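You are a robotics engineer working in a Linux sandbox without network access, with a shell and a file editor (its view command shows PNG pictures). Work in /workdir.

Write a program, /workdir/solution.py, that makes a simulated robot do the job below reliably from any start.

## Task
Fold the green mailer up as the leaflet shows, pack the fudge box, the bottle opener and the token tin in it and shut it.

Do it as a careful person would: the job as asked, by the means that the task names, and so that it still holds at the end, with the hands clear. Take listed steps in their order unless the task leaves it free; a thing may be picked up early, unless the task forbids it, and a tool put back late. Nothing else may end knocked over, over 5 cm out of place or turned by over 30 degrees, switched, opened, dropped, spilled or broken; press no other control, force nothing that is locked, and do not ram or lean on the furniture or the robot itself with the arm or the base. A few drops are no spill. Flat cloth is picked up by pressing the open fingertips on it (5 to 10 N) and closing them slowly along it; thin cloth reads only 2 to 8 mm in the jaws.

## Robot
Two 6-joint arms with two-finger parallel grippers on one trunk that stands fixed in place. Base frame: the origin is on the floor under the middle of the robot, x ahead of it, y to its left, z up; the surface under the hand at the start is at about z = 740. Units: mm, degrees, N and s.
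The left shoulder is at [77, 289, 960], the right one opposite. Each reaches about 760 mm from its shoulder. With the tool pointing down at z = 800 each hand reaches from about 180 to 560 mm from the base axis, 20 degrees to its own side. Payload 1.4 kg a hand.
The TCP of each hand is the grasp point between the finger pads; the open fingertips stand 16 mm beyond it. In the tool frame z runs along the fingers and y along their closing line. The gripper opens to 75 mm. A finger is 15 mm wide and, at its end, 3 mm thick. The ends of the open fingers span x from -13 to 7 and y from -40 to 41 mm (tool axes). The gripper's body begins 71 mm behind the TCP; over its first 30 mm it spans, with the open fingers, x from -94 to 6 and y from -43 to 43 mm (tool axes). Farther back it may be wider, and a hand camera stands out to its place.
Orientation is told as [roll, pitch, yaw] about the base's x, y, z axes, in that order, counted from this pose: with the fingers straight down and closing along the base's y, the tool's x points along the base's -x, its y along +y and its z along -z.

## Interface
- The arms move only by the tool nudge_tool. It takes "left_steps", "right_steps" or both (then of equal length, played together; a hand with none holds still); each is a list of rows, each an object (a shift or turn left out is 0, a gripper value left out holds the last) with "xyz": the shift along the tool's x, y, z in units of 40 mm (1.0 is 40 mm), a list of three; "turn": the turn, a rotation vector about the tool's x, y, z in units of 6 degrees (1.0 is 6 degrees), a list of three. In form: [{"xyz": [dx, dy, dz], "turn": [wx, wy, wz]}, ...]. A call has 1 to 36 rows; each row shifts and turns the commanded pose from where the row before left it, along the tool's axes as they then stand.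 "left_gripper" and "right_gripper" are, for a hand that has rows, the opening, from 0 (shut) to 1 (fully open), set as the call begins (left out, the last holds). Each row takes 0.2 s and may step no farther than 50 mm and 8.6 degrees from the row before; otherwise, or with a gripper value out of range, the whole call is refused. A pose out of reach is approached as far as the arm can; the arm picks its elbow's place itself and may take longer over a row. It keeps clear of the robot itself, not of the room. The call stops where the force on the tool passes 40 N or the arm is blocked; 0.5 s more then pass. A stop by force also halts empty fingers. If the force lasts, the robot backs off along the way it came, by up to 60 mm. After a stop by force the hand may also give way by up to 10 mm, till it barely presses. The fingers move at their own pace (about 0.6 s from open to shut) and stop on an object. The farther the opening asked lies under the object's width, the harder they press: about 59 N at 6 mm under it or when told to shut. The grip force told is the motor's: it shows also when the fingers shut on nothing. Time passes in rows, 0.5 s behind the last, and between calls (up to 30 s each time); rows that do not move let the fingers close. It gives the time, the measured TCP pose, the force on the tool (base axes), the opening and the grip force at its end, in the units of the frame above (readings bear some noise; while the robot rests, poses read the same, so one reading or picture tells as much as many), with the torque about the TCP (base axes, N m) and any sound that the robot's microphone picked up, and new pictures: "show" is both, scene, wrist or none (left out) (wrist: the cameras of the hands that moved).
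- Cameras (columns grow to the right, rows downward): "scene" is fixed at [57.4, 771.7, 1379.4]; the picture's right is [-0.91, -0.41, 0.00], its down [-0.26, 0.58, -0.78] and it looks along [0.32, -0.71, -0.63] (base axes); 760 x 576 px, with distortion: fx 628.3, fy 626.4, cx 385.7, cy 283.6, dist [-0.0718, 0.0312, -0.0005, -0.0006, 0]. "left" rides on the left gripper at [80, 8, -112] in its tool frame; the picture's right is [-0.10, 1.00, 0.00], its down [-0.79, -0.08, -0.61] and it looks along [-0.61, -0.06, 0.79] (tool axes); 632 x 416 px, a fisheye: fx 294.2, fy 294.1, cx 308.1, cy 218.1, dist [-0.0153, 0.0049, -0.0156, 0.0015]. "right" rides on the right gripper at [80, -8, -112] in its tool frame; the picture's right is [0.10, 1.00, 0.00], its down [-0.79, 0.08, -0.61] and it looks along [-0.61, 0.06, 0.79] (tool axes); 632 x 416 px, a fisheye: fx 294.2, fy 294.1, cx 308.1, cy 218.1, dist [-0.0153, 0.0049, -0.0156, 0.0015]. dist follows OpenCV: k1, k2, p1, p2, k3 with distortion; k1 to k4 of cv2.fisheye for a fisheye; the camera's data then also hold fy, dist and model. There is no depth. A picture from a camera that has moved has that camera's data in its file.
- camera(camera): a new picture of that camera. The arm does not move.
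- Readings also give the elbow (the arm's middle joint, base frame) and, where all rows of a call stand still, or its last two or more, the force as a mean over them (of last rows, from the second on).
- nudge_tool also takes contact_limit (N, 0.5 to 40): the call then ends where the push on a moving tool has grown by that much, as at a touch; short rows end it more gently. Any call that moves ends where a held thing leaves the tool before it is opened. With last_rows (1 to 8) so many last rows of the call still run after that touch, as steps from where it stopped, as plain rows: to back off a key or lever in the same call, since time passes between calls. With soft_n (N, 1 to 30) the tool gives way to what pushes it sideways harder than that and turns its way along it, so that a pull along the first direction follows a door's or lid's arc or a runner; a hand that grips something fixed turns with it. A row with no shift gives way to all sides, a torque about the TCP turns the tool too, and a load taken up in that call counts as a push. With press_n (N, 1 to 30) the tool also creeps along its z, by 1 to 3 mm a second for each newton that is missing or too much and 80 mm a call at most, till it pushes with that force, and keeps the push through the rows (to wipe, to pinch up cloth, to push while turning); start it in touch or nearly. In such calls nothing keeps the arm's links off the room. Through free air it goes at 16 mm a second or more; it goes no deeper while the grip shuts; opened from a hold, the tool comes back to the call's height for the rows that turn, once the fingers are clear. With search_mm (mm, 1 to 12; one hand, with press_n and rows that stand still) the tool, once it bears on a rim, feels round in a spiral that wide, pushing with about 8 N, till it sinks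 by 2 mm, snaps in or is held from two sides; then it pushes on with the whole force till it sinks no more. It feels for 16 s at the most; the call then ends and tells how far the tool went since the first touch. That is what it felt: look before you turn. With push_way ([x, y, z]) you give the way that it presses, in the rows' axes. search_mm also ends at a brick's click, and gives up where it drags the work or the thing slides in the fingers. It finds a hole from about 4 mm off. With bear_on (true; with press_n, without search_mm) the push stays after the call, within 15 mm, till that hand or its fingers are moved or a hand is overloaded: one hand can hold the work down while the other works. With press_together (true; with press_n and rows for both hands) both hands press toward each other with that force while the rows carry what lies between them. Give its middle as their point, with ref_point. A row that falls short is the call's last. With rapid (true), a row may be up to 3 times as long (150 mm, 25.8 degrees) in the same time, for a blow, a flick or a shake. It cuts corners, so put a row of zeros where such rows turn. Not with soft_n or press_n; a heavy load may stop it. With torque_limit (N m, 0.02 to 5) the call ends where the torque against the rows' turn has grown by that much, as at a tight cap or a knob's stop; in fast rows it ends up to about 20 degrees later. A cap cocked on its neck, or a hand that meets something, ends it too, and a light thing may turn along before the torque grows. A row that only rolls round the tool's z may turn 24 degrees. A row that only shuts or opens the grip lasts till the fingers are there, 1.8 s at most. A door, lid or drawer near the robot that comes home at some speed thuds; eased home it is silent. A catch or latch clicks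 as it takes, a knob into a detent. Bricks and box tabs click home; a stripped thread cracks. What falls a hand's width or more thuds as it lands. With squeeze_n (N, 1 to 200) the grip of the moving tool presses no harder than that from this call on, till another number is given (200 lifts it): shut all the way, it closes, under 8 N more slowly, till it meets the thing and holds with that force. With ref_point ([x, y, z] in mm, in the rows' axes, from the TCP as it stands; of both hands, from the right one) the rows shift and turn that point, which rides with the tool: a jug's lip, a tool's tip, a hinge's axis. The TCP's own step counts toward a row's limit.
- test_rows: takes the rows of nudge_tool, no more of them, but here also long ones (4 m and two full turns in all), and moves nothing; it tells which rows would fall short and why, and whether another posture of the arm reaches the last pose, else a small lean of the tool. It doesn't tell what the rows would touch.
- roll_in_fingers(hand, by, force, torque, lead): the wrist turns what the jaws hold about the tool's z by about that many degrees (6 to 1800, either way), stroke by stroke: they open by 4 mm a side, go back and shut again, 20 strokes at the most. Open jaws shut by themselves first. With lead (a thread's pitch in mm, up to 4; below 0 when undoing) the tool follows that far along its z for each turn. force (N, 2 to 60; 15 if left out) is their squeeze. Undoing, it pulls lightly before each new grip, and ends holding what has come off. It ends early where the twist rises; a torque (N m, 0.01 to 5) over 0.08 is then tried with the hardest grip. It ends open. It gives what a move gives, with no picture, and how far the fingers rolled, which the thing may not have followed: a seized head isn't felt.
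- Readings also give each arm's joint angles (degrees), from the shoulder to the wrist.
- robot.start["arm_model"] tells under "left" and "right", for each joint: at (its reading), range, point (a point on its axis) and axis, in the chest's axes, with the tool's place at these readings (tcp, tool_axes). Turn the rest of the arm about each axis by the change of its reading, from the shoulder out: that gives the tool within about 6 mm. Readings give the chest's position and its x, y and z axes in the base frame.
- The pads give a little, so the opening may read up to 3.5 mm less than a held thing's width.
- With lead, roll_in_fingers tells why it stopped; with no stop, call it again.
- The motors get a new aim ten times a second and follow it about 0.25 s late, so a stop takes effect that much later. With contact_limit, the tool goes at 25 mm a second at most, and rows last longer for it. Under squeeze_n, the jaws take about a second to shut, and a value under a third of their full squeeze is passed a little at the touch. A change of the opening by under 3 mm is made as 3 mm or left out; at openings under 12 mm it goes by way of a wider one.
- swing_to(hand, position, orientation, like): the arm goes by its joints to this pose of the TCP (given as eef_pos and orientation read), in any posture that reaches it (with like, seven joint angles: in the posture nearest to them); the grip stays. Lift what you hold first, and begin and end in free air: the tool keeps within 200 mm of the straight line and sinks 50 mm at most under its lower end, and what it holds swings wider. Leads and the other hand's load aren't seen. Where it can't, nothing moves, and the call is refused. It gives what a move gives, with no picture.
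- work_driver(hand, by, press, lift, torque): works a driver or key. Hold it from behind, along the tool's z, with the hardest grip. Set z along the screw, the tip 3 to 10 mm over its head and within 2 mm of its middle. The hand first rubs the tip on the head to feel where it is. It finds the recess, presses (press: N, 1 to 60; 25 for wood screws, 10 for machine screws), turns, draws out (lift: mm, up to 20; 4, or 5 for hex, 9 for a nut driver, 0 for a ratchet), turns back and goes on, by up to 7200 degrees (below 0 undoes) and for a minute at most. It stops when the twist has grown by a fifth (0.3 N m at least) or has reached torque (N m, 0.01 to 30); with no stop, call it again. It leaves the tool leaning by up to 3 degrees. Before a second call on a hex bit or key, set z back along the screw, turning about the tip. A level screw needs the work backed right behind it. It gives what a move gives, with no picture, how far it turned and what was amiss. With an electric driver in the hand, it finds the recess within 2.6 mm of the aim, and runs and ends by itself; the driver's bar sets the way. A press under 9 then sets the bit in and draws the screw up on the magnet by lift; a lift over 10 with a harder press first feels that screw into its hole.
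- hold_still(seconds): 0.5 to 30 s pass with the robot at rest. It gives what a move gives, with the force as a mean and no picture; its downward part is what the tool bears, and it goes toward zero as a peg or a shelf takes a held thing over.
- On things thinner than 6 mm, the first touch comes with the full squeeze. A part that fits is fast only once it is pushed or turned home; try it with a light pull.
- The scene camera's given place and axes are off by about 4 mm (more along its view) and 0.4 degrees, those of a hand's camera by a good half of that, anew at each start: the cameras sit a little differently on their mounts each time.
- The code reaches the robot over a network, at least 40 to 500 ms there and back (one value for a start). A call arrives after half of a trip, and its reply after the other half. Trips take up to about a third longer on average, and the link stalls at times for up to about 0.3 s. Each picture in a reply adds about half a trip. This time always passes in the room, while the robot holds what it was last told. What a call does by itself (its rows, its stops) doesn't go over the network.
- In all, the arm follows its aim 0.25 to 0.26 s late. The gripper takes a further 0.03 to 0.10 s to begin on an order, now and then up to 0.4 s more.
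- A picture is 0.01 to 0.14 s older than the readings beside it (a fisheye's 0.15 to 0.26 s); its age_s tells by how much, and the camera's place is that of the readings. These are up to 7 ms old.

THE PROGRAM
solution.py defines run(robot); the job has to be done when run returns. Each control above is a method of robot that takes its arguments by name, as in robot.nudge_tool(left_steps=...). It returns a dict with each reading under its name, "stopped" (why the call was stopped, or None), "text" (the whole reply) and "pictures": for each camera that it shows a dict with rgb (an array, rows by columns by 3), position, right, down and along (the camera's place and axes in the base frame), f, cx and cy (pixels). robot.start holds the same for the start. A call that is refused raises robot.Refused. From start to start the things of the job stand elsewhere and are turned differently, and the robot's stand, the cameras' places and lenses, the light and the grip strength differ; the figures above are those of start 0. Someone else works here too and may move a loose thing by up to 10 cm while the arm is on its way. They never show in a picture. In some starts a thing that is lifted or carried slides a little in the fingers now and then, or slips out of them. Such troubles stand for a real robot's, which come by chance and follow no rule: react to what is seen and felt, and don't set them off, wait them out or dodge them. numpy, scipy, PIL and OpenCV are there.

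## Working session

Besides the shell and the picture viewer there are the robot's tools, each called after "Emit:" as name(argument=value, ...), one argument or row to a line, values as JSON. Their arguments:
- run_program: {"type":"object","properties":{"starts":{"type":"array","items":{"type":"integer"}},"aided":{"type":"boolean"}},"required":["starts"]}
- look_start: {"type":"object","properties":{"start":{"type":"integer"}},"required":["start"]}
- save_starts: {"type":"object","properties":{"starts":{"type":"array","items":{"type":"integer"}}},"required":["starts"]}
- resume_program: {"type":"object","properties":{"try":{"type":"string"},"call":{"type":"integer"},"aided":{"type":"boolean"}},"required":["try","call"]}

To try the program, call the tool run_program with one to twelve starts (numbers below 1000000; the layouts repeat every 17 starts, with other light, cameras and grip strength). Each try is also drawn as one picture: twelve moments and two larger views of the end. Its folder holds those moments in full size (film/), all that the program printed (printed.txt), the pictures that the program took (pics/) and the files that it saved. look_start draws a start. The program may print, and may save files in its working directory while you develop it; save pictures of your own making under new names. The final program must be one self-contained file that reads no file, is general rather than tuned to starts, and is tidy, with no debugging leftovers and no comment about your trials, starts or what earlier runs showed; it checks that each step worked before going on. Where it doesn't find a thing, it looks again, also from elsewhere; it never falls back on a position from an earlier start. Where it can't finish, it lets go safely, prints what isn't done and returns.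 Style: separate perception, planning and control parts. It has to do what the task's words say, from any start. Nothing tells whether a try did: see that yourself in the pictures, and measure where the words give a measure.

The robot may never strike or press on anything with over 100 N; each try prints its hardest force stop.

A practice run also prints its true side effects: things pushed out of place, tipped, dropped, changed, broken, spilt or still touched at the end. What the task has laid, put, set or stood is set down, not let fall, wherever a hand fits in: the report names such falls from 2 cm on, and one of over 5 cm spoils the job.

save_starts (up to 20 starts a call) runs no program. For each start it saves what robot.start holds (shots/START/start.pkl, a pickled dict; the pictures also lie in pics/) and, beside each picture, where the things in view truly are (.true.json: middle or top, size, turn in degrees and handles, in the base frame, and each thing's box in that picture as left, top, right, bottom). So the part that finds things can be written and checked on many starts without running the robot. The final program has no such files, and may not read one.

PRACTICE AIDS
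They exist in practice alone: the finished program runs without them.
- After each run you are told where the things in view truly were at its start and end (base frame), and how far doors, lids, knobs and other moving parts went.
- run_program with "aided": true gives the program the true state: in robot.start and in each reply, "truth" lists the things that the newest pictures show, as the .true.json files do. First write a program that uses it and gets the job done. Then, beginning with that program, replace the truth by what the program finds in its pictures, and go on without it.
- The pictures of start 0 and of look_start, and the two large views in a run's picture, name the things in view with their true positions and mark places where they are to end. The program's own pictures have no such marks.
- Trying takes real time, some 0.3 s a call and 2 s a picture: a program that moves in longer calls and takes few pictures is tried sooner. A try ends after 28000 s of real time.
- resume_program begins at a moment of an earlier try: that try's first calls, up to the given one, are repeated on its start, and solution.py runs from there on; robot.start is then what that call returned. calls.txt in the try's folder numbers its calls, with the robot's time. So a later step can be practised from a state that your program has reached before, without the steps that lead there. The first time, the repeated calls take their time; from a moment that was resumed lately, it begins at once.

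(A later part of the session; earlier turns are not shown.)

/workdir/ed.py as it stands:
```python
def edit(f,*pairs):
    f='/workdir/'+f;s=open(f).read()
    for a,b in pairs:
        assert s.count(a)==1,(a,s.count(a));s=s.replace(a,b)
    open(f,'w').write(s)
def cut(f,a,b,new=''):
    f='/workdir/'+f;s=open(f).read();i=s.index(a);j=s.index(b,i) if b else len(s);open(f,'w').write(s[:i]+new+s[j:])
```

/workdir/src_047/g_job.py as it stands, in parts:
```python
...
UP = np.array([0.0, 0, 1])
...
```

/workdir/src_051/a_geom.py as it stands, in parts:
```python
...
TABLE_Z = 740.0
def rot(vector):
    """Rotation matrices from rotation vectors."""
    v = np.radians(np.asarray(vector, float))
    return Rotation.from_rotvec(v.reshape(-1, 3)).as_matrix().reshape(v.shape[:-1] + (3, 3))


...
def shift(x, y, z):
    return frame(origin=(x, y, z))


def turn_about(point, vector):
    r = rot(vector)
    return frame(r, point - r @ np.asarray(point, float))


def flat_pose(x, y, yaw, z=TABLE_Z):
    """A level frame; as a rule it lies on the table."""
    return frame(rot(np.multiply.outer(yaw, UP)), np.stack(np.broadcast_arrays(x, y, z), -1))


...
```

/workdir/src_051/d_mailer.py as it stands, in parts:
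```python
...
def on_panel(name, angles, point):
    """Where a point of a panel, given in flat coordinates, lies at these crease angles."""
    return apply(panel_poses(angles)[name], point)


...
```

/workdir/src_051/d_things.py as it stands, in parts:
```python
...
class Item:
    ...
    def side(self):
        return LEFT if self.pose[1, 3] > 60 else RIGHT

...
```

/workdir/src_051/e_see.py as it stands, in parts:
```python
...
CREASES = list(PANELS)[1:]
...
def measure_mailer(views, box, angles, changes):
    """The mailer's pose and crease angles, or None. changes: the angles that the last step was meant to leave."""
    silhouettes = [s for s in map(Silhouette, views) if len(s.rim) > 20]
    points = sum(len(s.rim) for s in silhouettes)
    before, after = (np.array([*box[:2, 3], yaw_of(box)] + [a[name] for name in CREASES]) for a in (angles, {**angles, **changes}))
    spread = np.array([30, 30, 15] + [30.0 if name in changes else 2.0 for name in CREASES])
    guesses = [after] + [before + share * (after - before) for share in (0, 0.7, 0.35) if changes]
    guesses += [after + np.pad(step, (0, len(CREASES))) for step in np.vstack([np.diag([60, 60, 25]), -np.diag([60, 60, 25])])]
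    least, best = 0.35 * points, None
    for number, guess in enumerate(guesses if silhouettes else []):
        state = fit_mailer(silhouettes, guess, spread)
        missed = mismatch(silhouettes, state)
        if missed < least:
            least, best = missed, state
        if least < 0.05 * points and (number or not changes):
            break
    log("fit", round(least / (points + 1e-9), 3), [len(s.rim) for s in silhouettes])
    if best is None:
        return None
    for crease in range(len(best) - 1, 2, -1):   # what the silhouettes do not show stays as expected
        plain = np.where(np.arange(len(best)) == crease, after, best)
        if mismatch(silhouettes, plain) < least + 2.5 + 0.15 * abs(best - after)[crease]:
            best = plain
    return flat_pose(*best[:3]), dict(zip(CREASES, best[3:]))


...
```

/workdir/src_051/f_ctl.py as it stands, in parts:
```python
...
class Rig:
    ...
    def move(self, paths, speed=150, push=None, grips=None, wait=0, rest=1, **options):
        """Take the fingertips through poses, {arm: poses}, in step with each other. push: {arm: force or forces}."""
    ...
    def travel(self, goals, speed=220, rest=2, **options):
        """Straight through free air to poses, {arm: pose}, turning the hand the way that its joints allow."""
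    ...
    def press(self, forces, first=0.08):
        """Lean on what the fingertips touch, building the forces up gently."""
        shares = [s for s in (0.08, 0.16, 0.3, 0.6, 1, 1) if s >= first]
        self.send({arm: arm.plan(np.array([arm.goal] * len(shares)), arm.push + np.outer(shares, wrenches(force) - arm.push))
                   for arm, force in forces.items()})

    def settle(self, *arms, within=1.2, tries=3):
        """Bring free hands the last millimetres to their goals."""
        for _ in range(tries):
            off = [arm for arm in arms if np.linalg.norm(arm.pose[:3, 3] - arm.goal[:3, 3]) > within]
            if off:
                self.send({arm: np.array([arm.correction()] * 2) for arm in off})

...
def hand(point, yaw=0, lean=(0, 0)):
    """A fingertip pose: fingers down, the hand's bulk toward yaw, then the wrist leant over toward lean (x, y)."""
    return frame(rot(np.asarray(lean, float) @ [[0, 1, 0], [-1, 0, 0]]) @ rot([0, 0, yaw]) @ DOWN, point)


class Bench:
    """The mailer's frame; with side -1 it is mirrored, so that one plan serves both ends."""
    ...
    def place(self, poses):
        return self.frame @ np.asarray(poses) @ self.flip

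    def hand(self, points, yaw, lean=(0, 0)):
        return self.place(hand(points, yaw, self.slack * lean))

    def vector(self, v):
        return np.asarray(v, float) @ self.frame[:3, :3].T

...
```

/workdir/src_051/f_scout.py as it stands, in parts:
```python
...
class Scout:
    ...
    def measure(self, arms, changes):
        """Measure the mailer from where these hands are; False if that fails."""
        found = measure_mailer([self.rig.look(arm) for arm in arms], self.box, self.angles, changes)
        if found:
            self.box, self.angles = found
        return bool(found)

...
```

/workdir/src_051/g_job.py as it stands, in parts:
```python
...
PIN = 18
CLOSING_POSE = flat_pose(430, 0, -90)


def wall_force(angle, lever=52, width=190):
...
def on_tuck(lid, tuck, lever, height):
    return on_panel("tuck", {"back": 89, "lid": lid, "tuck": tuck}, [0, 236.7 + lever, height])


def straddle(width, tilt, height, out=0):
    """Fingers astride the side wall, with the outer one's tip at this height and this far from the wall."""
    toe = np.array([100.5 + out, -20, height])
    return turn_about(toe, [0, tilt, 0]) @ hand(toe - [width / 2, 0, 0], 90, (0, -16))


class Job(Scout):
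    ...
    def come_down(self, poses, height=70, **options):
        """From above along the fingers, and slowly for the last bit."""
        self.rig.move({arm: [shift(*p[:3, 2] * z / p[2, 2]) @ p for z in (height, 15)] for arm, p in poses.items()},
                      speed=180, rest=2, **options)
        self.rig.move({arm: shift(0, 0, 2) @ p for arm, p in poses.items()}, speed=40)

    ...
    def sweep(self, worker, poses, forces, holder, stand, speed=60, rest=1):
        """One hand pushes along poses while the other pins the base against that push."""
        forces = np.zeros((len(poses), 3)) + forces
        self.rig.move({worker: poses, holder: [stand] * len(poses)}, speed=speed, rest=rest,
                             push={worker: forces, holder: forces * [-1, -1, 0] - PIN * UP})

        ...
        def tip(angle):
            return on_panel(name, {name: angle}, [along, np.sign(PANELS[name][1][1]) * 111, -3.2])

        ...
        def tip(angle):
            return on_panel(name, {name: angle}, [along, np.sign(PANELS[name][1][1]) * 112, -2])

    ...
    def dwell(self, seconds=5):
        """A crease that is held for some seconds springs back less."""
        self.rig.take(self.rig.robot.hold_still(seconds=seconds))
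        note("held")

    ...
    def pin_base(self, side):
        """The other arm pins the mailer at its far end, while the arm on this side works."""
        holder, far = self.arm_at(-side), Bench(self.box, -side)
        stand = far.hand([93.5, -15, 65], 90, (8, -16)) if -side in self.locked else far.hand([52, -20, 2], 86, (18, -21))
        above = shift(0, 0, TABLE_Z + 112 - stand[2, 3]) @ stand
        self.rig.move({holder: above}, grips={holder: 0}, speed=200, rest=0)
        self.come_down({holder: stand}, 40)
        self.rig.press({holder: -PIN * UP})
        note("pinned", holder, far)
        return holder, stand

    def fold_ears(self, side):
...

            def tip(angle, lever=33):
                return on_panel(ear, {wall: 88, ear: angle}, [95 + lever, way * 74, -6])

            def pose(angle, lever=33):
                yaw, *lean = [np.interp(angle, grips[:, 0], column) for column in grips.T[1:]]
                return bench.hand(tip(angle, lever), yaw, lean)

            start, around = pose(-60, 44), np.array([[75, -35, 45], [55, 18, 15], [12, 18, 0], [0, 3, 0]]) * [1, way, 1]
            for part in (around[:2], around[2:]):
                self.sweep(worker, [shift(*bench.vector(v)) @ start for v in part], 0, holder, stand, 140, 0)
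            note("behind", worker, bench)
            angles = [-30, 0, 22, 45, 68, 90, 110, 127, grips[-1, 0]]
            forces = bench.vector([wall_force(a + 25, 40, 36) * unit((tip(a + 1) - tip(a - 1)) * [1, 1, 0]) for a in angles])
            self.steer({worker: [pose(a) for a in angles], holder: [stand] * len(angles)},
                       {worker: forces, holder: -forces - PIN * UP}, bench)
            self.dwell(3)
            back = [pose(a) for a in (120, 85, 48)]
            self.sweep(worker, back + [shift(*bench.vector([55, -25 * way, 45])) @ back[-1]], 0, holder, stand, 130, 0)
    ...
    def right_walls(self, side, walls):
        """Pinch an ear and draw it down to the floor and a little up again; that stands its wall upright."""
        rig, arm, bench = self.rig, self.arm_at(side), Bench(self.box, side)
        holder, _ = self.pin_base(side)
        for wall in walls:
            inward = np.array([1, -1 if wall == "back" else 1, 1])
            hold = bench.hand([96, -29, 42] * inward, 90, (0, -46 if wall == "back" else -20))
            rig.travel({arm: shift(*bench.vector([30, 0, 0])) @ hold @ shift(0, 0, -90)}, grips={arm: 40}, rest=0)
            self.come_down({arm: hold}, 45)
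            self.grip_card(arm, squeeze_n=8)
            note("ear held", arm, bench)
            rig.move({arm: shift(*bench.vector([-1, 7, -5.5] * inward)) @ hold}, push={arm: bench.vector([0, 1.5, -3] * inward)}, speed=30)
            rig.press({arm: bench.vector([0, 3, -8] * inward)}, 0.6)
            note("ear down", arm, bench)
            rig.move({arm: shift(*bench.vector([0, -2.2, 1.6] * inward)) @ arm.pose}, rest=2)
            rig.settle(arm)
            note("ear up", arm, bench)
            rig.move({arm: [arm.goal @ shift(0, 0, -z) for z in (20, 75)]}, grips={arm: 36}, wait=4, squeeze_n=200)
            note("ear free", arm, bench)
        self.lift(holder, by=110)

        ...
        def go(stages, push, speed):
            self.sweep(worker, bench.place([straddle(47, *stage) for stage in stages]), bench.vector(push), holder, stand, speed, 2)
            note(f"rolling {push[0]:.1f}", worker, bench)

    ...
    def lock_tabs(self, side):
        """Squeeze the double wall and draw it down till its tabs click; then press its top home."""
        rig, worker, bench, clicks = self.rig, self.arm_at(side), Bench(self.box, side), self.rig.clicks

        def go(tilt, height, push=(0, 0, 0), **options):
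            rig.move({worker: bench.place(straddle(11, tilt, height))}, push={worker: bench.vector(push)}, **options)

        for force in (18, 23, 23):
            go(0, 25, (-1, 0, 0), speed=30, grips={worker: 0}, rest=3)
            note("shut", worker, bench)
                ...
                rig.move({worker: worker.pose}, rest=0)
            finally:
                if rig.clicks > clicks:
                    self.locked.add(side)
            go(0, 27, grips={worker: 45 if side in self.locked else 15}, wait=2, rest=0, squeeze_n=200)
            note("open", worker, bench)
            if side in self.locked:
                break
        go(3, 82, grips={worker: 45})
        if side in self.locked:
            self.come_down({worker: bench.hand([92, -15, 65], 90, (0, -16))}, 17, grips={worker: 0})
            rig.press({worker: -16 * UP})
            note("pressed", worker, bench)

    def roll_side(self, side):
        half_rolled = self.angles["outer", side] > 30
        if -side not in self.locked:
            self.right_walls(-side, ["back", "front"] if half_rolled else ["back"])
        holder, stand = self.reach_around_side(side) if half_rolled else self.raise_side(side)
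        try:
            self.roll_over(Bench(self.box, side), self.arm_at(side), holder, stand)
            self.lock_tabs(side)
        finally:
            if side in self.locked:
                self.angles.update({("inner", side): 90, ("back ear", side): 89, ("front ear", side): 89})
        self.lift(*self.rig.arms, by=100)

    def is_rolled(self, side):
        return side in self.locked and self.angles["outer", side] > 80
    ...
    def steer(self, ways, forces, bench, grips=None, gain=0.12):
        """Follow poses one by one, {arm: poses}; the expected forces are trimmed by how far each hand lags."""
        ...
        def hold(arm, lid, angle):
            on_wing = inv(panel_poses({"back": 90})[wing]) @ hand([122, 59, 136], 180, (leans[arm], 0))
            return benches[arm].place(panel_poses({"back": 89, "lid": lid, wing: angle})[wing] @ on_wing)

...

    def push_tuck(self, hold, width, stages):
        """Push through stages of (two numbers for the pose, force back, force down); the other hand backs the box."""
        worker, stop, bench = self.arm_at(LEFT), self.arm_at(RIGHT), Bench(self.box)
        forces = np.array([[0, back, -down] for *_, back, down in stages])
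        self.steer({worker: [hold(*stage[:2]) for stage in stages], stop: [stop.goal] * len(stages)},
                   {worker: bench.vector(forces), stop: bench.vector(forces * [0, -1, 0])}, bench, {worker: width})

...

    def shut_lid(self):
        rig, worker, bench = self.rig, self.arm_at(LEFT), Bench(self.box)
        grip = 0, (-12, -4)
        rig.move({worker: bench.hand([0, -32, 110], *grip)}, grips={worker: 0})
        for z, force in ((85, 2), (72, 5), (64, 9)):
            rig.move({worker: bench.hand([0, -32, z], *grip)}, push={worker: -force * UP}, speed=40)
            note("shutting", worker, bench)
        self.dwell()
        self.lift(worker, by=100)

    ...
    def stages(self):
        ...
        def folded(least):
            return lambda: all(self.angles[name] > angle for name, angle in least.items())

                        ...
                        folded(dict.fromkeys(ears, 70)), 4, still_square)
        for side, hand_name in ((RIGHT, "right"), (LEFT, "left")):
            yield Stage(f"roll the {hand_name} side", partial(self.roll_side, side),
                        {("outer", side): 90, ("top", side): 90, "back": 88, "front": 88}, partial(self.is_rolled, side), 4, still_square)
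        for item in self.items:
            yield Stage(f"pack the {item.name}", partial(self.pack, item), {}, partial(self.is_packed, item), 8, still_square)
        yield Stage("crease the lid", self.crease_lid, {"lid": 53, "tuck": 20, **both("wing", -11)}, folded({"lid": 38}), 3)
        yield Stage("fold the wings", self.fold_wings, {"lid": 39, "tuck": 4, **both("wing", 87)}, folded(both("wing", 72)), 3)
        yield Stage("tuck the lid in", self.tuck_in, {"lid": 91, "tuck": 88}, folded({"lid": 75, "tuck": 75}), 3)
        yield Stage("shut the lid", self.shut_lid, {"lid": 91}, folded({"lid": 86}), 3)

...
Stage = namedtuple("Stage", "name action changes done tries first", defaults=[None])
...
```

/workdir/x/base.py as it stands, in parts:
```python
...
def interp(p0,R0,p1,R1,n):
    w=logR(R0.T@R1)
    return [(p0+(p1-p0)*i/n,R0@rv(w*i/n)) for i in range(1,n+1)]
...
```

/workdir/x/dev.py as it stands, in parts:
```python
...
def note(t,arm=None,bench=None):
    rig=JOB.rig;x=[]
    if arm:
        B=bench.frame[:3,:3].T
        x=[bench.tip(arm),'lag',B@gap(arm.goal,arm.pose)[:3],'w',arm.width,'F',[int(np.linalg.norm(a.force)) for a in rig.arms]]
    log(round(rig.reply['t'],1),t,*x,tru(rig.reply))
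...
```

```bash
cd /workdir && python3 - <<'E'
from ed import *
G='src/g_job.py'
edit(G,
("""    toe = np.array([100.5 + out, -20, height])
    return turn_about(toe, [0, tilt, 0]) @ hand(toe - [width / 2, 0, 0], 90, (0, -16))""",
"""    toe = np.array([100.5 + out, -10, height])
    return turn_about(toe, [0, tilt, 0]) @ hand(toe - [width / 2, 0, 0], 90, (0, -28))"""),
("""        stand = far.hand([93.5, -15, 65], 90, (8, -16)) if -side in self.locked else far.hand([52, -20, 2], 86, (18, -21))
        above = shift(0, 0, TABLE_Z + 112 - stand[2, 3]) @ stand
        self.rig.move({holder: above}, grips={holder: 0}, speed=200, rest=0)
        self.come_down({holder: stand}, 40)
""","""        stand = far.hand([44, -15, 2], 84, (13, -25))
        self.rig.move({holder: shift(0, 0, 110) @ stand}, grips={holder: 0}, speed=200, rest=0)
        self.come_down({holder: stand}, 40)
"""),
("""                return on_panel(ear, {wall: 88, ear: angle}, [95 + lever, way * 74, -6])""",
"""                height = np.interp(angle, [-60, 0, 45], [24, 20, 15]) if wall == "back" else 15
                return on_panel(ear, {wall: 88, ear: angle}, [95 + lever, way * (59 + height), -6])"""),
("""np.array([[75, -35, 45], [55, 18, 15], [12, 18, 0], [0, 3, 0]]) * [1, way, 1]
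            for part in (around[:2], around[2:]):
                self.sweep(worker, [shift(*bench.vector(v)) @ start for v in part], 0, holder, stand, 140, 0)""",
"""np.array([[75, -35, 45], [55, 18, 15], [12, 18, 4], [0, 3, 0]]) * [1, way, 1]
            for part, speed in ((around[:2], 140), (around[2:], 80)):
                self.sweep(worker, [shift(*bench.vector(v)) @ start for v in part], 0, holder, stand, speed, 0)"""),
("(0, -46 if wall == \"back\" else -20))","(0, -46 if wall == \"back\" else -27))"),
("""        go(3, 82, grips={worker: 45})
        if side in self.locked:
            self.come_down({worker: bench.hand([92, -15, 65], 90, (0, -16))}, 17, grips={worker: 0})
            rig.press({worker: -16 * UP})
            note("pressed", worker, bench)
""","""        go(3, 82, grips={worker: 45})
        if side in self.locked:
            self.press_home(worker, bench)

    def press_home(self, arm, bench):
        \"\"\"Press on the top of a rolled side; if the fingertips slide off it, aim a little to the other side.\"\"\"
        rig, spot = self.rig, np.array([91.0, -10, 65])
        for _ in range(3):
            top = bench.hand(spot, 48, (4, -25))
            rig.move({arm: [shift(0, 0, z) @ top for z in (20, 9)]}, grips={arm: 0}, rest=2)
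            rig.settle(arm)
            rig.move({arm: top}, speed=30)
            rig.press({arm: -15 * UP})
            note("pressed", arm, bench)
            x, _, z = bench.tip(arm)
            if z > 58:
                return
            spot[0] += 4 * np.sign(95 - x)
            rig.move({arm: shift(0, 0, 85 - z) @ arm.pose})
"""),
('"""Squeeze the double wall and draw it down till its tabs click; then press its top home."""','"""Squeeze the double wall and draw it down till its tabs click."""'),
("""        yield Stage("tuck the lid in", self.tuck_in, {"lid": 91, "tuck": 88}, folded({"lid": 75, "tuck": 75}), 3)
""","""        creased = Stage("crease the tuck", self.crease_tuck, {"lid": 70, "tuck": 30}, folded({"tuck": 18}), 3)
        yield creased
        yield Stage("tuck the lid in", self.tuck_in, {"lid": 91, "tuck": 88}, folded({"lid": 75, "tuck": 75}), 4, creased)
"""),
)
cut(G,"    def push_tuck(","    def shut_lid(",'''    def back_box(self, start, offset):
        """The right hand goes behind the back wall; the left one goes to its start by way of an offset from it."""
        rig, bench = self.rig, Bench(self.box)
        stand, near = bench.place(BEHIND_BOX), shift(*bench.vector(offset)) @ start
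        rig.travel({rig.right: bench.place(BESIDE_BOX), rig.left: shift(*bench.vector([-60, -10, 35])) @ near},
                   grips=dict.fromkeys(rig.arms, 0), rest=0)
        rig.move({rig.right: [shift(*bench.vector([x, 12, 0])) @ stand for x in (90, 0)],
                  rig.left: [shift(*bench.vector(offset)) @ near, near]}, rest=2)
        rig.settle(rig.left)
        rig.move({rig.right: stand, rig.left: start}, speed=40)
        note("at start", rig.left, bench)

    def leave_box(self, offsets):
        """Both hands draw back from the box, the left one by way of three offsets."""
        rig, bench = self.rig, Bench(self.box)
        rig.move({rig.left: [shift(*bench.vector(offset)) @ rig.left.goal for offset in offsets],
                  rig.right: [rig.right.goal, shift(*bench.vector([0, 12, 0])) @ rig.right.goal, bench.place(BESIDE_BOX)]}, speed=100)

    def push_tuck(self, hold, width, stages):
        """Push through stages of (two numbers for the pose, force back, force down) while the box is backed."""
        rig, bench = self.rig, Bench(self.box)
        forces = np.array([[0, back, -down] for *_, back, down in stages])
        self.steer({rig.left: bench.place([hold(*stage[:2]) for stage in stages]), rig.right: [rig.right.goal] * len(stages)},
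                   {rig.left: bench.vector(forces), rig.right: bench.vector(forces * [0, -1, 0])}, bench, {rig.left: width})

    def crease_tuck(self):
        """Press the lid down by its tuck, and bend the tuck over the top of the front wall."""
        def by_tip(lid, tuck):
            return hand(on_tuck(lid, tuck, 46, -3), 0, (-27, -15))

        lid, tuck = self.angles["lid"], self.angles["tuck"]
        self.back_box(Bench(self.box).place(by_tip(lid, tuck)), [0, -8, 12])
        down = [(angle, tuck + 4, 0, 1) for angle in np.linspace(lid, 88, 4)[1:]]
        self.push_tuck(by_tip, 0, down + [(89, 22, 1, 2.7), (88, 36, 2.2, 3.3), (87, 49, 3.8, 3.6), (86, 58, 5.5, 3.8), (86, 60, 6, 4)])
        self.dwell()
        self.leave_box([[0, -22, 14], [0, -48, 50], [-50, -50, 110]])

    def tuck_in(self):
        """First a finger's side bends the tuck by its edge, then the open fingers lead it behind the front wall."""
        rig, worker = self.rig, self.rig.left

        def by_edge(lid, tuck):
            return hand(on_tuck(lid, tuck, 58, 1.3), 0, (-27, np.interp(tuck, [30, 95], [-17, -9]))) @ shift(0, -8.5, 19)

        def astride(lid, tuck):
            return hand(on_tuck(lid, tuck, 42, -1), 0, (-18, np.interp(lid + tuck, [140, 170], [-40, -30]))) @ shift(0, 24, 0)

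        def on_lid(lid, lean):
            return hand(on_panel("lid", {"back": 89, "lid": lid}, [0, 197, -1]), 0, (-18, -lean)) @ shift(0, -29, 0)

        bench, lid, tuck = Bench(self.box), self.angles["lid"], self.angles["tuck"]
        self.back_box(bench.place(by_edge(lid, tuck)), [0, -12, 0])
        self.push_tuck(by_edge, 0, [(np.interp(angle, [tuck, 85, 95], [lid, 48, 47]), angle, 7, np.interp(angle, [45, 95], [0, 2.3]))
                                    for angle in np.linspace(tuck, 95, 7)[1:]])
        self.dwell()
        rig.move({worker: bench.place([by_edge(48, angle) for angle in (85, 70, 55)] + [shift(0, -25, 8) @ by_edge(48, 50)]),
                  rig.right: [rig.right.goal] * 4}, speed=80)
        note("released", worker, bench)
        rig.move({worker: bench.place(shift(0, -75, 5) @ astride(45, 15))}, rest=0)
        rig.move({worker: bench.place(astride(45, 15))}, grips={worker: 48}, rest=2)
        if not self.measure([worker], {"lid": 47, "tuck": 54}) or self.angles["tuck"] < 40:
            return self.leave_box([[0, -10, 10], [0, -20, 30], [-50, -20, 50]])
        bench, lid, tuck = Bench(self.box), self.angles["lid"], self.angles["tuck"]
        rig.move({worker: bench.place(astride(lid, tuck - 16)), rig.right: bench.place(BEHIND_BOX)}, rest=2)
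        rig.settle(worker)
        rig.move({worker: bench.place(astride(lid, tuck))}, speed=40)
        note("at face", worker, bench)
        self.push_tuck(astride, 48, [(lid + 1, tuck + 12, 3.3, 2.6), (50, 82, 4, 2.6), (51, 94, 4.5, 2.6), (53, 105, 5, 2.6),
                                     (57, 110, 4.5, 3), (63, 110, 4, 3.4), (67, 109, 3.5, 3.8)])
        self.push_tuck(on_lid, 58, [(70, 22, 0, 4), (73, 12, 0, 4), (78, 4, 0, 5), (84, -2, 0, 6), (90, -5, 0, 8)])
        self.leave_box([[0, 0, 10], [0, 0, 50], [0, 0, 110]])

''')
edit(G,("CLOSING_POSE = flat_pose(430, 0, -90)\n","CLOSING_POSE = flat_pose(430, 0, -90)\nBEHIND_BOX, BESIDE_BOX = hand([-10, 65, 42], 192, (48, 14)), hand([165, 75, 70], 170, (45, -5))\n"))
edit('src/e_see.py',("""    guesses += [after + np.pad(step, (0, len(CREASES))) for step in np.vstack([np.diag([60, 60, 25]), -np.diag([60, 60, 25])])]
""","""    steps = [*np.diag([60, 60, 25]), *-np.diag([60, 60, 25])] + [rot(turn * UP) @ [120, 0, 0] for turn in range(0, 360, 45)]
    guesses += [after + np.pad(step, (0, len(CREASES))) for step in steps]
"""))
E
./mk -16 0 99 | cut -c1-230
```

```text
done 865
dry ok 410 calls 866 s
turn_square:move({arm: way}, speed=120, rest=2) => right lid:cam=0 tuck:cam=4 ('wing', -1):cam=1
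put_in:move({arm: box @ shift(0, 0, -1) @ place @ grip} => left lid:finger=9 | right lid:finger=8
put_in:move({arm: box @ above @ grip}, grips={arm: arm. => left lid:finger=6 | right lid:finger=7
crease_lid:move({arm: pose(*stage)}, push={arm: -max(0, sta => right tuck:finger=5 | right tuck:finger=0
go:move({arm: [hold(arm, *stage) for stage in stage => left lid:finger=1 tuck:finger=0 ('wing', -1):finger=8 | right lid:finger=1 tuck:finger=0 ('wing', 1):finger=8
fold_wings:move({arm: arm.goal @ shift(0, 0, -36) for arm i => left tuck:finger=0 | right lid:finger=8 tuck:finger=0
back_box:move({right: [shift(*bench.vector([x, 12, 0])) @ => right lid:finger=9
back_box:move({right: stand, left: start}, speed=40) => right lid:finger=1 | left tuck:finger=9
push_tuck:steer({left: bench.place([hold(*stage[:2]) for s => left tuck:finger=7 | right lid:finger=1 | left tuck:finger=9 | left tuck:finger=4 | right lid:finger=0 | left tuck:finger=0 | left
leave_box:move({left: [shift(*bench.vector(offset)) @ left => right lid:finger=0 ('wing', 1):finger=9 | 20 bodyA-bodyB | left lid:finger=0 tuck:finger=0
tuck_in:move({worker: bench.place([by_edge(48, angle) fo => left tuck:finger=4 | right lid:finger=1
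tuck_in:move({worker: bench.place(astride(lid, tuck - 16 => right lid:finger=0
```

```bash
cd /workdir && python3 - <<'E'
from ed import *
edit('src/g_job.py',("""        if not self.measure([worker], {"lid": 47, "tuck": 54}) or self.angles["tuck"] < 40:
            return""","""        self.angles.update(lid=47, tuck=54)
        if self.measure([worker], {"lid": 47, "tuck": 54}) and self.angles["tuck"] < 40:
            return"""))
E
./mk -16 0 99 free | head -2
```

```text
done 865
dry ok 410 calls 866 s
```

Emit:
run_program(
  starts=[18,31,32,38],
  aided=true,
)

```text
start 18: the program ran to its end; ended at 943 s after 524 calls; force stops 1, the hardest at 40 N; side effects: none; picture: runs/052_start18/film.png
truly, at the start (base frame, mm): green mailer middle [428.0, 87.0, 741.0], turned -89.0 degrees; fudge box middle [593.0, 320.0, 748.0], turned -144.0 degrees; green mailer inside top [432.0, 87.0, 743.0], turned -89.0 degrees; bottle opener middle [352.0, -376.0, 748.0], turned 141.0 degrees; token tin middle [316.0, -199.0, 748.0], turned 134.0 degrees; green mailer right front ear middle [341.0, -36.0, 741.0], turned to -0.0 degrees (shut 90.0, open 0.0); green mailer right inner wall middle [432.0, -112.0, 741.0], turned to 0.0 degrees (shut 90.0, open 0.0); green mailer right wall top middle [431.0, -78.0, 741.0], turned to 0.0 degrees (shut 90.0, open 0.0); green mailer right outer wall middle [430.0, -43.0, 741.0], turned to -0.0 degrees (shut 90.0, open 0.0); green mailer front wall middle [338.0, 85.0, 741.0], turned to 0.0 degrees (shut 90.0, open 0.0); green mailer left front ear middle [336.0, 206.0, 741.0], turned to -0.0 degrees (shut 90.0, open 0.0); green mailer right back ear middle [519.0, -32.0, 741.0], turned to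 0.0 degrees (shut 90.0, open 0.0); green mailer left outer wall middle [425.0, 217.0, 741.0], turned to -0.0 degrees (shut 90.0, open 0.0); green mailer left wall top middle [425.0, 252.0, 741.0], turned to 0.0 degrees (shut 90.0, open 0.0); green mailer left inner wall middle [424.0, 286.0, 741.0], turned to 0.0 degrees (shut 90.0, open 0.0); green mailer back wall middle [518.0, 89.0, 741.0], turned to -0.0 degrees (shut 90.0, open 0.0)
truly, at the end (base frame, mm): green mailer middle [446.0, -56.0, 741.0], turned -84.0 degrees; fudge box middle [467.0, -25.0, 751.0], turned 97.0 degrees; green mailer inside top [450.0, -55.0, 743.0], turned -84.0 degrees; bottle opener middle [427.0, -35.0, 751.0], turned -88.0 degrees; token tin middle [477.0, -106.0, 751.0], turned 153.0 degrees; green mailer tuck flap middle [400.0, -61.0, 902.0], turned to 0.8 degrees (shut 90.0, open 0.0); green mailer right lid wing middle [455.0, -143.0, 827.0], turned to 87.9 degrees (shut 90.0, open 0.0); green mailer right wall top middle [456.0, -151.0, 804.0], turned to 93.7 degrees (shut 90.0, open 0.0); green mailer right outer wall middle [457.0, -154.0, 773.0], turned to 89.6 degrees (shut 90.0, open 0.0); green mailer right inner wall middle [456.0, -147.0, 773.0], turned to 85.6 degrees (shut 90.0, open 0.0); green mailer lid middle [461.0, -54.0, 844.0], turned to 45.4 degrees (shut 90.0, open 0.0); green mailer left lid wing middle [435.0, 31.0, 827.0], turned to 87.9 degrees (shut 90.0, open 0.0); green mailer front wall middle [387.0, -63.0, 773.0], turned to 89.5 degrees (shut 90.0, open 0.0); green mailer left wall top middle [435.0, 39.0, 804.0], turned to 94.2 degrees (shut 90.0, open 0.0); green mailer left outer wall middle [435.0, 42.0, 773.0], turned to 89.6 degrees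 (shut 90.0, open 0.0); green mailer left inner wall middle [435.0, 35.0, 773.0], turned to 85.1 degrees (shut 90.0, open 0.0)
truly, parts that move: green mailer right front ear turns from 90 (shut) to 0 (open) degrees: -0 at the start, -62 to 146.6 on the way, 89.5 at the end; green mailer right inner wall turns from 90 (shut) to 0 (open) degrees: 0 at the start, 0 to 111.5 on the way, 85.6 at the end; green mailer right wall top turns from 90 (shut) to 0 (open) degrees: 0 at the start, 0 to 99 on the way, 93.7 at the end; green mailer right outer wall turns from 90 (shut) to 0 (open) degrees: -0 at the start, -0 to 90.4 on the way, 89.6 at the end; green mailer front wall turns from 90 (shut) to 0 (open) degrees: 0 at the start, 0 to 159.2 on the way, 89.5 at the end; green mailer left front ear turns from 90 (shut) to 0 (open) degrees: -0 at the start, -62 to 145.4 on the way, 89.5 at the end; green mailer right back ear turns from 90 (shut) to 0 (open) degrees: 0 at the start, -75.4 to 145.2 on the way, 89.5 at the end; green mailer left outer wall turns from 90 (shut) to 0 (open) degrees: -0 at the start, -0.1 to 90.4 on the way, 89.6 at the end
failed 17 tuck the lid in it did not work to crease the tuck

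start 31: the program ran to its end; ended at 1073 s after 557 calls; force stops 1, the hardest at 40 N; side effects: none; picture: runs/052_start31/film.png
truly, at the start (base frame, mm): green mailer middle [497.0, 50.0, 741.0], turned 108.0 degrees; fudge box middle [325.0, 502.0, 748.0], turned 54.0 degrees; green mailer inside top [493.0, 49.0, 743.0], turned 108.0 degrees; bottle opener middle [376.0, -274.0, 748.0], turned -70.0 degrees; token tin middle [330.0, -409.0, 748.0], turned -48.0 degrees; green mailer right back ear middle [375.0, 137.0, 741.0], turned to 0.0 degrees (shut 90.0, open 0.0); green mailer right wall top middle [446.0, 207.0, 741.0], turned to 0.0 degrees (shut 90.0, open 0.0); green mailer right lid wing middle [292.0, 99.0, 741.0], turned to 0.0 degrees (shut 90.0, open 0.0); green mailer right outer wall middle [457.0, 173.0, 741.0], turned to -0.0 degrees (shut 90.0, open 0.0); green mailer right inner wall middle [435.0, 239.0, 741.0], turned to 0.0 degrees (shut 90.0, open 0.0); green mailer back wall middle [411.0, 22.0, 741.0], turned to -0.0 degrees (shut 90.0, open 0.0); green mailer left lid wing middle [361.0, -111.0, 741.0], turned to 0.0 degrees (shut 90.0, open 0.0); green mailer lid middle [327.0, -6.0, 741.0], turned to -0.0 degrees (shut 90.0, open 0.0); green mailer right front ear middle [544.0, 193.0, 741.0], turned to -0.0 degrees (shut 90.0, open 0.0); green mailer tuck flap middle [246.0, -33.0, 741.0], turned to -0.0 degrees (shut 90.0, open 0.0); green mailer left back ear middle [450.0, -93.0, 741.0], turned to 0.0 degrees (shut 90.0, open 0.0)
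truly, at the end (base frame, mm): green mailer left wall top middle [429.0, 93.0, 804.0], turned to 93.3 degrees (shut 90.0, open 0.0); green mailer right wall top middle [420.0, -97.0, 804.0], turned to 93.4 degrees (shut 90.0, open 0.0); green mailer left outer wall middle [429.0, 97.0, 773.0], turned to 89.6 degrees (shut 90.0, open 0.0); green mailer right outer wall middle [420.0, -100.0, 773.0], turned to 89.6 degrees (shut 90.0, open 0.0); green mailer left lid wing middle [429.0, 85.0, 779.0], turned to 89.0 degrees (shut 90.0, open 0.0); green mailer right lid wing middle [421.0, -89.0, 779.0], turned to 89.0 degrees (shut 90.0, open 0.0); green mailer left inner wall middle [429.0, 89.0, 773.0], turned to 86.0 degrees (shut 90.0, open 0.0); green mailer right inner wall middle [420.0, -93.0, 773.0], turned to 86.0 degrees (shut 90.0, open 0.0); green mailer lid middle [425.0, -2.0, 802.0], turned to 91.4 degrees (shut 90.0, open 0.0); green mailer front wall middle [365.0, 1.0, 773.0], turned to 89.5 degrees (shut 90.0, open 0.0); green mailer tuck flap middle [368.0, 1.0, 772.0], turned to 88.1 degrees (shut 90.0, open 0.0); green mailer back wall middle [483.0, -5.0, 773.0], turned to 90.9 degrees (shut 90.0, open 0.0)
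truly, parts that move: green mailer right back ear turns from 90 (shut) to 0 (open) degrees: 0 at the start, -76.3 to 144.4 on the way, 89.5 at the end; green mailer right wall top turns from 90 (shut) to 0 (open) degrees: 0 at the start, -0.2 to 99.4 on the way, 93.4 at the end; green mailer right lid wing turns from 90 (shut) to 0 (open) degrees: 0 at the start, -24.4 to 97 on the way, 89 at the end; green mailer right outer wall turns from 90 (shut) to 0 (open) degrees: -0 at the start, -0 to 90.4 on the way, 89.6 at the end; green mailer right inner wall turns from 90 (shut) to 0 (open) degrees: 0 at the start, 0 to 111.5 on the way, 86 at the end; green mailer back wall turns from 90 (shut) to 0 (open) degrees: -0 at the start, -0.1 to 160.6 on the way, 90.9 at the end; green mailer left lid wing turns from 90 (shut) to 0 (open) degrees: 0 at the start, -11.2 to 92.7 on the way, 89 at the end; green mailer lid turns from 90 (shut) to 0 (open) degrees: -0 at the start, -26.7 to 91.4 on the way, 91.4 at the end
done 1072

start 32: the program ran to its end; ended at 996 s after 613 calls; force stops 1, the hardest at 40 N; side effects: none; picture: runs/052_start32/film.png
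truly, at the start (base frame, mm): green mailer middle [299.0, 82.0, 741.0], turned -84.0 degrees; fudge box middle [444.0, 465.0, 748.0], turned -110.0 degrees; green mailer inside top [303.0, 83.0, 743.0], turned -84.0 degrees; bottle opener middle [511.0, -310.0, 748.0], turned -37.0 degrees; token tin middle [380.0, -174.0, 748.0], turned -165.0 degrees; green mailer right wall top middle [317.0, -82.0, 741.0], turned to 0.0 degrees (shut 90.0, open 0.0); green mailer right inner wall middle [320.0, -116.0, 741.0], turned to 0.0 degrees (shut 90.0, open 0.0); green mailer left back ear middle [374.0, 212.0, 741.0], turned to 0.0 degrees (shut 90.0, open 0.0); green mailer right outer wall middle [313.0, -47.0, 741.0], turned to -0.0 degrees (shut 90.0, open 0.0); green mailer left outer wall middle [285.0, 211.0, 741.0], turned to -0.0 degrees (shut 90.0, open 0.0); green mailer left wall top middle [281.0, 246.0, 741.0], turned to 0.0 degrees (shut 90.0, open 0.0); green mailer back wall middle [389.0, 92.0, 741.0], turned to -0.0 degrees (shut 90.0, open 0.0); green mailer right front ear middle [223.0, -48.0, 741.0], turned to -0.0 degrees (shut 90.0, open 0.0); green mailer right back ear middle [401.0, -28.0, 741.0], turned to 0.0 degrees (shut 90.0, open 0.0); green mailer left inner wall middle [277.0, 280.0, 741.0], turned to 0.0 degrees (shut 90.0, open 0.0); green mailer left lid wing middle [466.0, 212.0, 741.0], turned to 0.0 degrees (shut 90.0, open 0.0)
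truly, at the end (base frame, mm): green mailer left wall top middle [455.0, 97.0, 804.0], turned to 93.5 degrees (shut 90.0, open 0.0); green mailer right wall top middle [445.0, -93.0, 804.0], turned to 93.5 degrees (shut 90.0, open 0.0); green mailer left outer wall middle [455.0, 100.0, 773.0], turned to 89.6 degrees (shut 90.0, open 0.0); green mailer left lid wing middle [455.0, 89.0, 779.0], turned to 89.0 degrees (shut 90.0, open 0.0); green mailer left inner wall middle [455.0, 93.0, 773.0], turned to 85.8 degrees (shut 90.0, open 0.0); green mailer right outer wall middle [445.0, -97.0, 773.0], turned to 89.6 degrees (shut 90.0, open 0.0); green mailer right lid wing middle [447.0, -85.0, 779.0], turned to 89.0 degrees (shut 90.0, open 0.0); green mailer right inner wall middle [445.0, -89.0, 773.0], turned to 85.9 degrees (shut 90.0, open 0.0); green mailer lid middle [451.0, 2.0, 802.0], turned to 91.4 degrees (shut 90.0, open 0.0); green mailer front wall middle [391.0, 5.0, 773.0], turned to 89.5 degrees (shut 90.0, open 0.0); green mailer tuck flap middle [394.0, 5.0, 772.0], turned to 88.2 degrees (shut 90.0, open 0.0); green mailer back wall middle [509.0, -1.0, 773.0], turned to 90.9 degrees (shut 90.0, open 0.0); leaflet middle [725.0, 73.0, 873.0], turned -83.0 degrees
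truly, parts that move: green mailer right wall top turns from 90 (shut) to 0 (open) degrees: 0 at the start, -0.2 to 98.5 on the way, 93.5 at the end; green mailer right inner wall turns from 90 (shut) to 0 (open) degrees: 0 at the start, 0 to 112.4 on the way, 85.9 at the end; green mailer left back ear turns from 90 (shut) to 0 (open) degrees: 0 at the start, -74.9 to 145.6 on the way, 89.5 at the end; green mailer right outer wall turns from 90 (shut) to 0 (open) degrees: -0 at the start, -0.1 to 90.4 on the way, 89.6 at the end; green mailer left outer wall turns from 90 (shut) to 0 (open) degrees: -0 at the start, -0 to 90.4 on the way, 89.6 at the end; green mailer left wall top turns from 90 (shut) to 0 (open) degrees: 0 at the start, 0 to 99.7 on the way, 93.5 at the end; green mailer back wall turns from 90 (shut) to 0 (open) degrees: -0 at the start, -0.1 to 160.2 on the way, 90.9 at the end; green mailer right front ear turns from 90 (shut) to 0 (open) degrees: -0 at the start, -53.6 to 143.7 on the way, 89.5 at the end
done 995

start 38: the program ran to its end; ended at 966 s after 540 calls; force stops 0; side effects: none; picture: runs/052_start38/film.png
truly, at the start (base frame, mm): green mailer middle [391.0, -108.0, 741.0], turned 26.0 degrees; fudge box middle [374.0, 326.0, 748.0], turned -40.0 degrees; green mailer inside top [389.0, -104.0, 743.0], turned 26.0 degrees; bottle opener middle [487.0, -338.0, 748.0], turned -63.0 degrees; token tin middle [236.0, -382.0, 748.0], turned 33.0 degrees; green mailer lid middle [312.0, 54.0, 741.0], turned to -0.0 degrees (shut 90.0, open 0.0); green mailer left front ear middle [321.0, -241.0, 741.0], turned to -0.0 degrees (shut 90.0, open 0.0); green mailer left lid wing middle [213.0, 6.0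, 741.0], turned to 0.0 degrees (shut 90.0, open 0.0); green mailer tuck flap middle [275.0, 130.0, 741.0], turned to -0.0 degrees (shut 90.0, open 0.0); green mailer back wall middle [351.0, -26.0, 741.0], turned to -0.0 degrees (shut 90.0, open 0.0); green mailer left back ear middle [243.0, -80.0, 741.0], turned to 0.0 degrees (shut 90.0, open 0.0); green mailer left outer wall middle [274.0, -164.0, 741.0], turned to -0.0 degrees (shut 90.0, open 0.0); green mailer left wall top middle [243.0, -180.0, 741.0], turned to 0.0 degrees (shut 90.0, open 0.0); green mailer front wall middle [430.0, -189.0, 741.0], turned to 0.0 degrees (shut 90.0, open 0.0); green mailer left inner wall middle [212.0, -195.0, 741.0], turned to 0.0 degrees (shut 90.0, open 0.0); green mailer right lid wing middle [411.0, 103.0, 741.0], turned to 0.0 degrees (shut 90.0, open 0.0)
truly, at the end (base frame, mm): green mailer middle [471.0, 61.0, 741.0], turned -28.0 degrees; fudge box middle [463.0, 99.0, 751.0], turned -30.0 degrees; green mailer inside top [473.0, 64.0, 743.0], turned -28.0 degrees; token tin middle [533.0, 45.0, 751.0], turned 124.0 degrees; green mailer left wall top middle [387.0, 106.0, 804.0], turned to 93.8 degrees (shut 90.0, open 0.0); green mailer left lid wing middle [392.0, 98.0, 808.0], turned to 88.4 degrees (shut 90.0, open 0.0); green mailer left outer wall middle [384.0, 107.0, 773.0], turned to 89.6 degrees (shut 90.0, open 0.0); green mailer left inner wall middle [390.0, 104.0, 773.0], turned to 85.5 degrees (shut 90.0, open 0.0); green mailer lid middle [474.0, 66.0, 829.0], turned to 64.7 degrees (shut 90.0, open 0.0); green mailer back wall middle [499.0, 113.0, 773.0], turned to 90.6 degrees (shut 90.0, open 0.0); green mailer tuck flap middle [438.0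, -2.0, 865.0], turned to -2.7 degrees (shut 90.0, open 0.0); green mailer front wall middle [443.0, 9.0, 773.0], turned to 89.6 degrees (shut 90.0, open 0.0); green mailer right lid wing middle [546.0, 16.0, 808.0], turned to 88.4 degrees (shut 90.0, open 0.0); green mailer right wall top middle [555.0, 16.0, 804.0], turned to 92.7 degrees (shut 90.0, open 0.0); green mailer right inner wall middle [552.0, 18.0, 773.0], turned to 86.6 degrees (shut 90.0, open 0.0); green mailer right outer wall middle [558.0, 14.0, 773.0], turned to 89.6 degrees (shut 90.0, open 0.0)
truly, parts that move: green mailer lid turns from 90 (shut) to 0 (open) degrees: -0 at the start, -24.4 to 87.3 on the way, 64.7 at the end; green mailer left front ear turns from 90 (shut) to 0 (open) degrees: -0 at the start, -56 to 142.9 on the way, 89.5 at the end; green mailer left lid wing turns from 90 (shut) to 0 (open) degrees: 0 at the start, -14.6 to 92 on the way, 88.4 at the end; green mailer tuck flap turns from 90 (shut) to 0 (open) degrees: -0 at the start, -2.8 to 46.2 on the way, -2.7 at the end; green mailer back wall turns from 90 (shut) to 0 (open) degrees: -0 at the start, -0.2 to 160.7 on the way, 90.6 at the end; green mailer left back ear turns from 90 (shut) to 0 (open) degrees: 0 at the start, -76.5 to 148.7 on the way, 89.5 at the end; green mailer left outer wall turns from 90 (shut) to 0 (open) degrees: -0 at the start, -0 to 90.4 on the way, 89.6 at the end; green mailer left wall top turns from 90 (shut) to 0 (open) degrees: 0 at the start, 0 to 99.7 on the way, 93.8 at the end
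done 965
```

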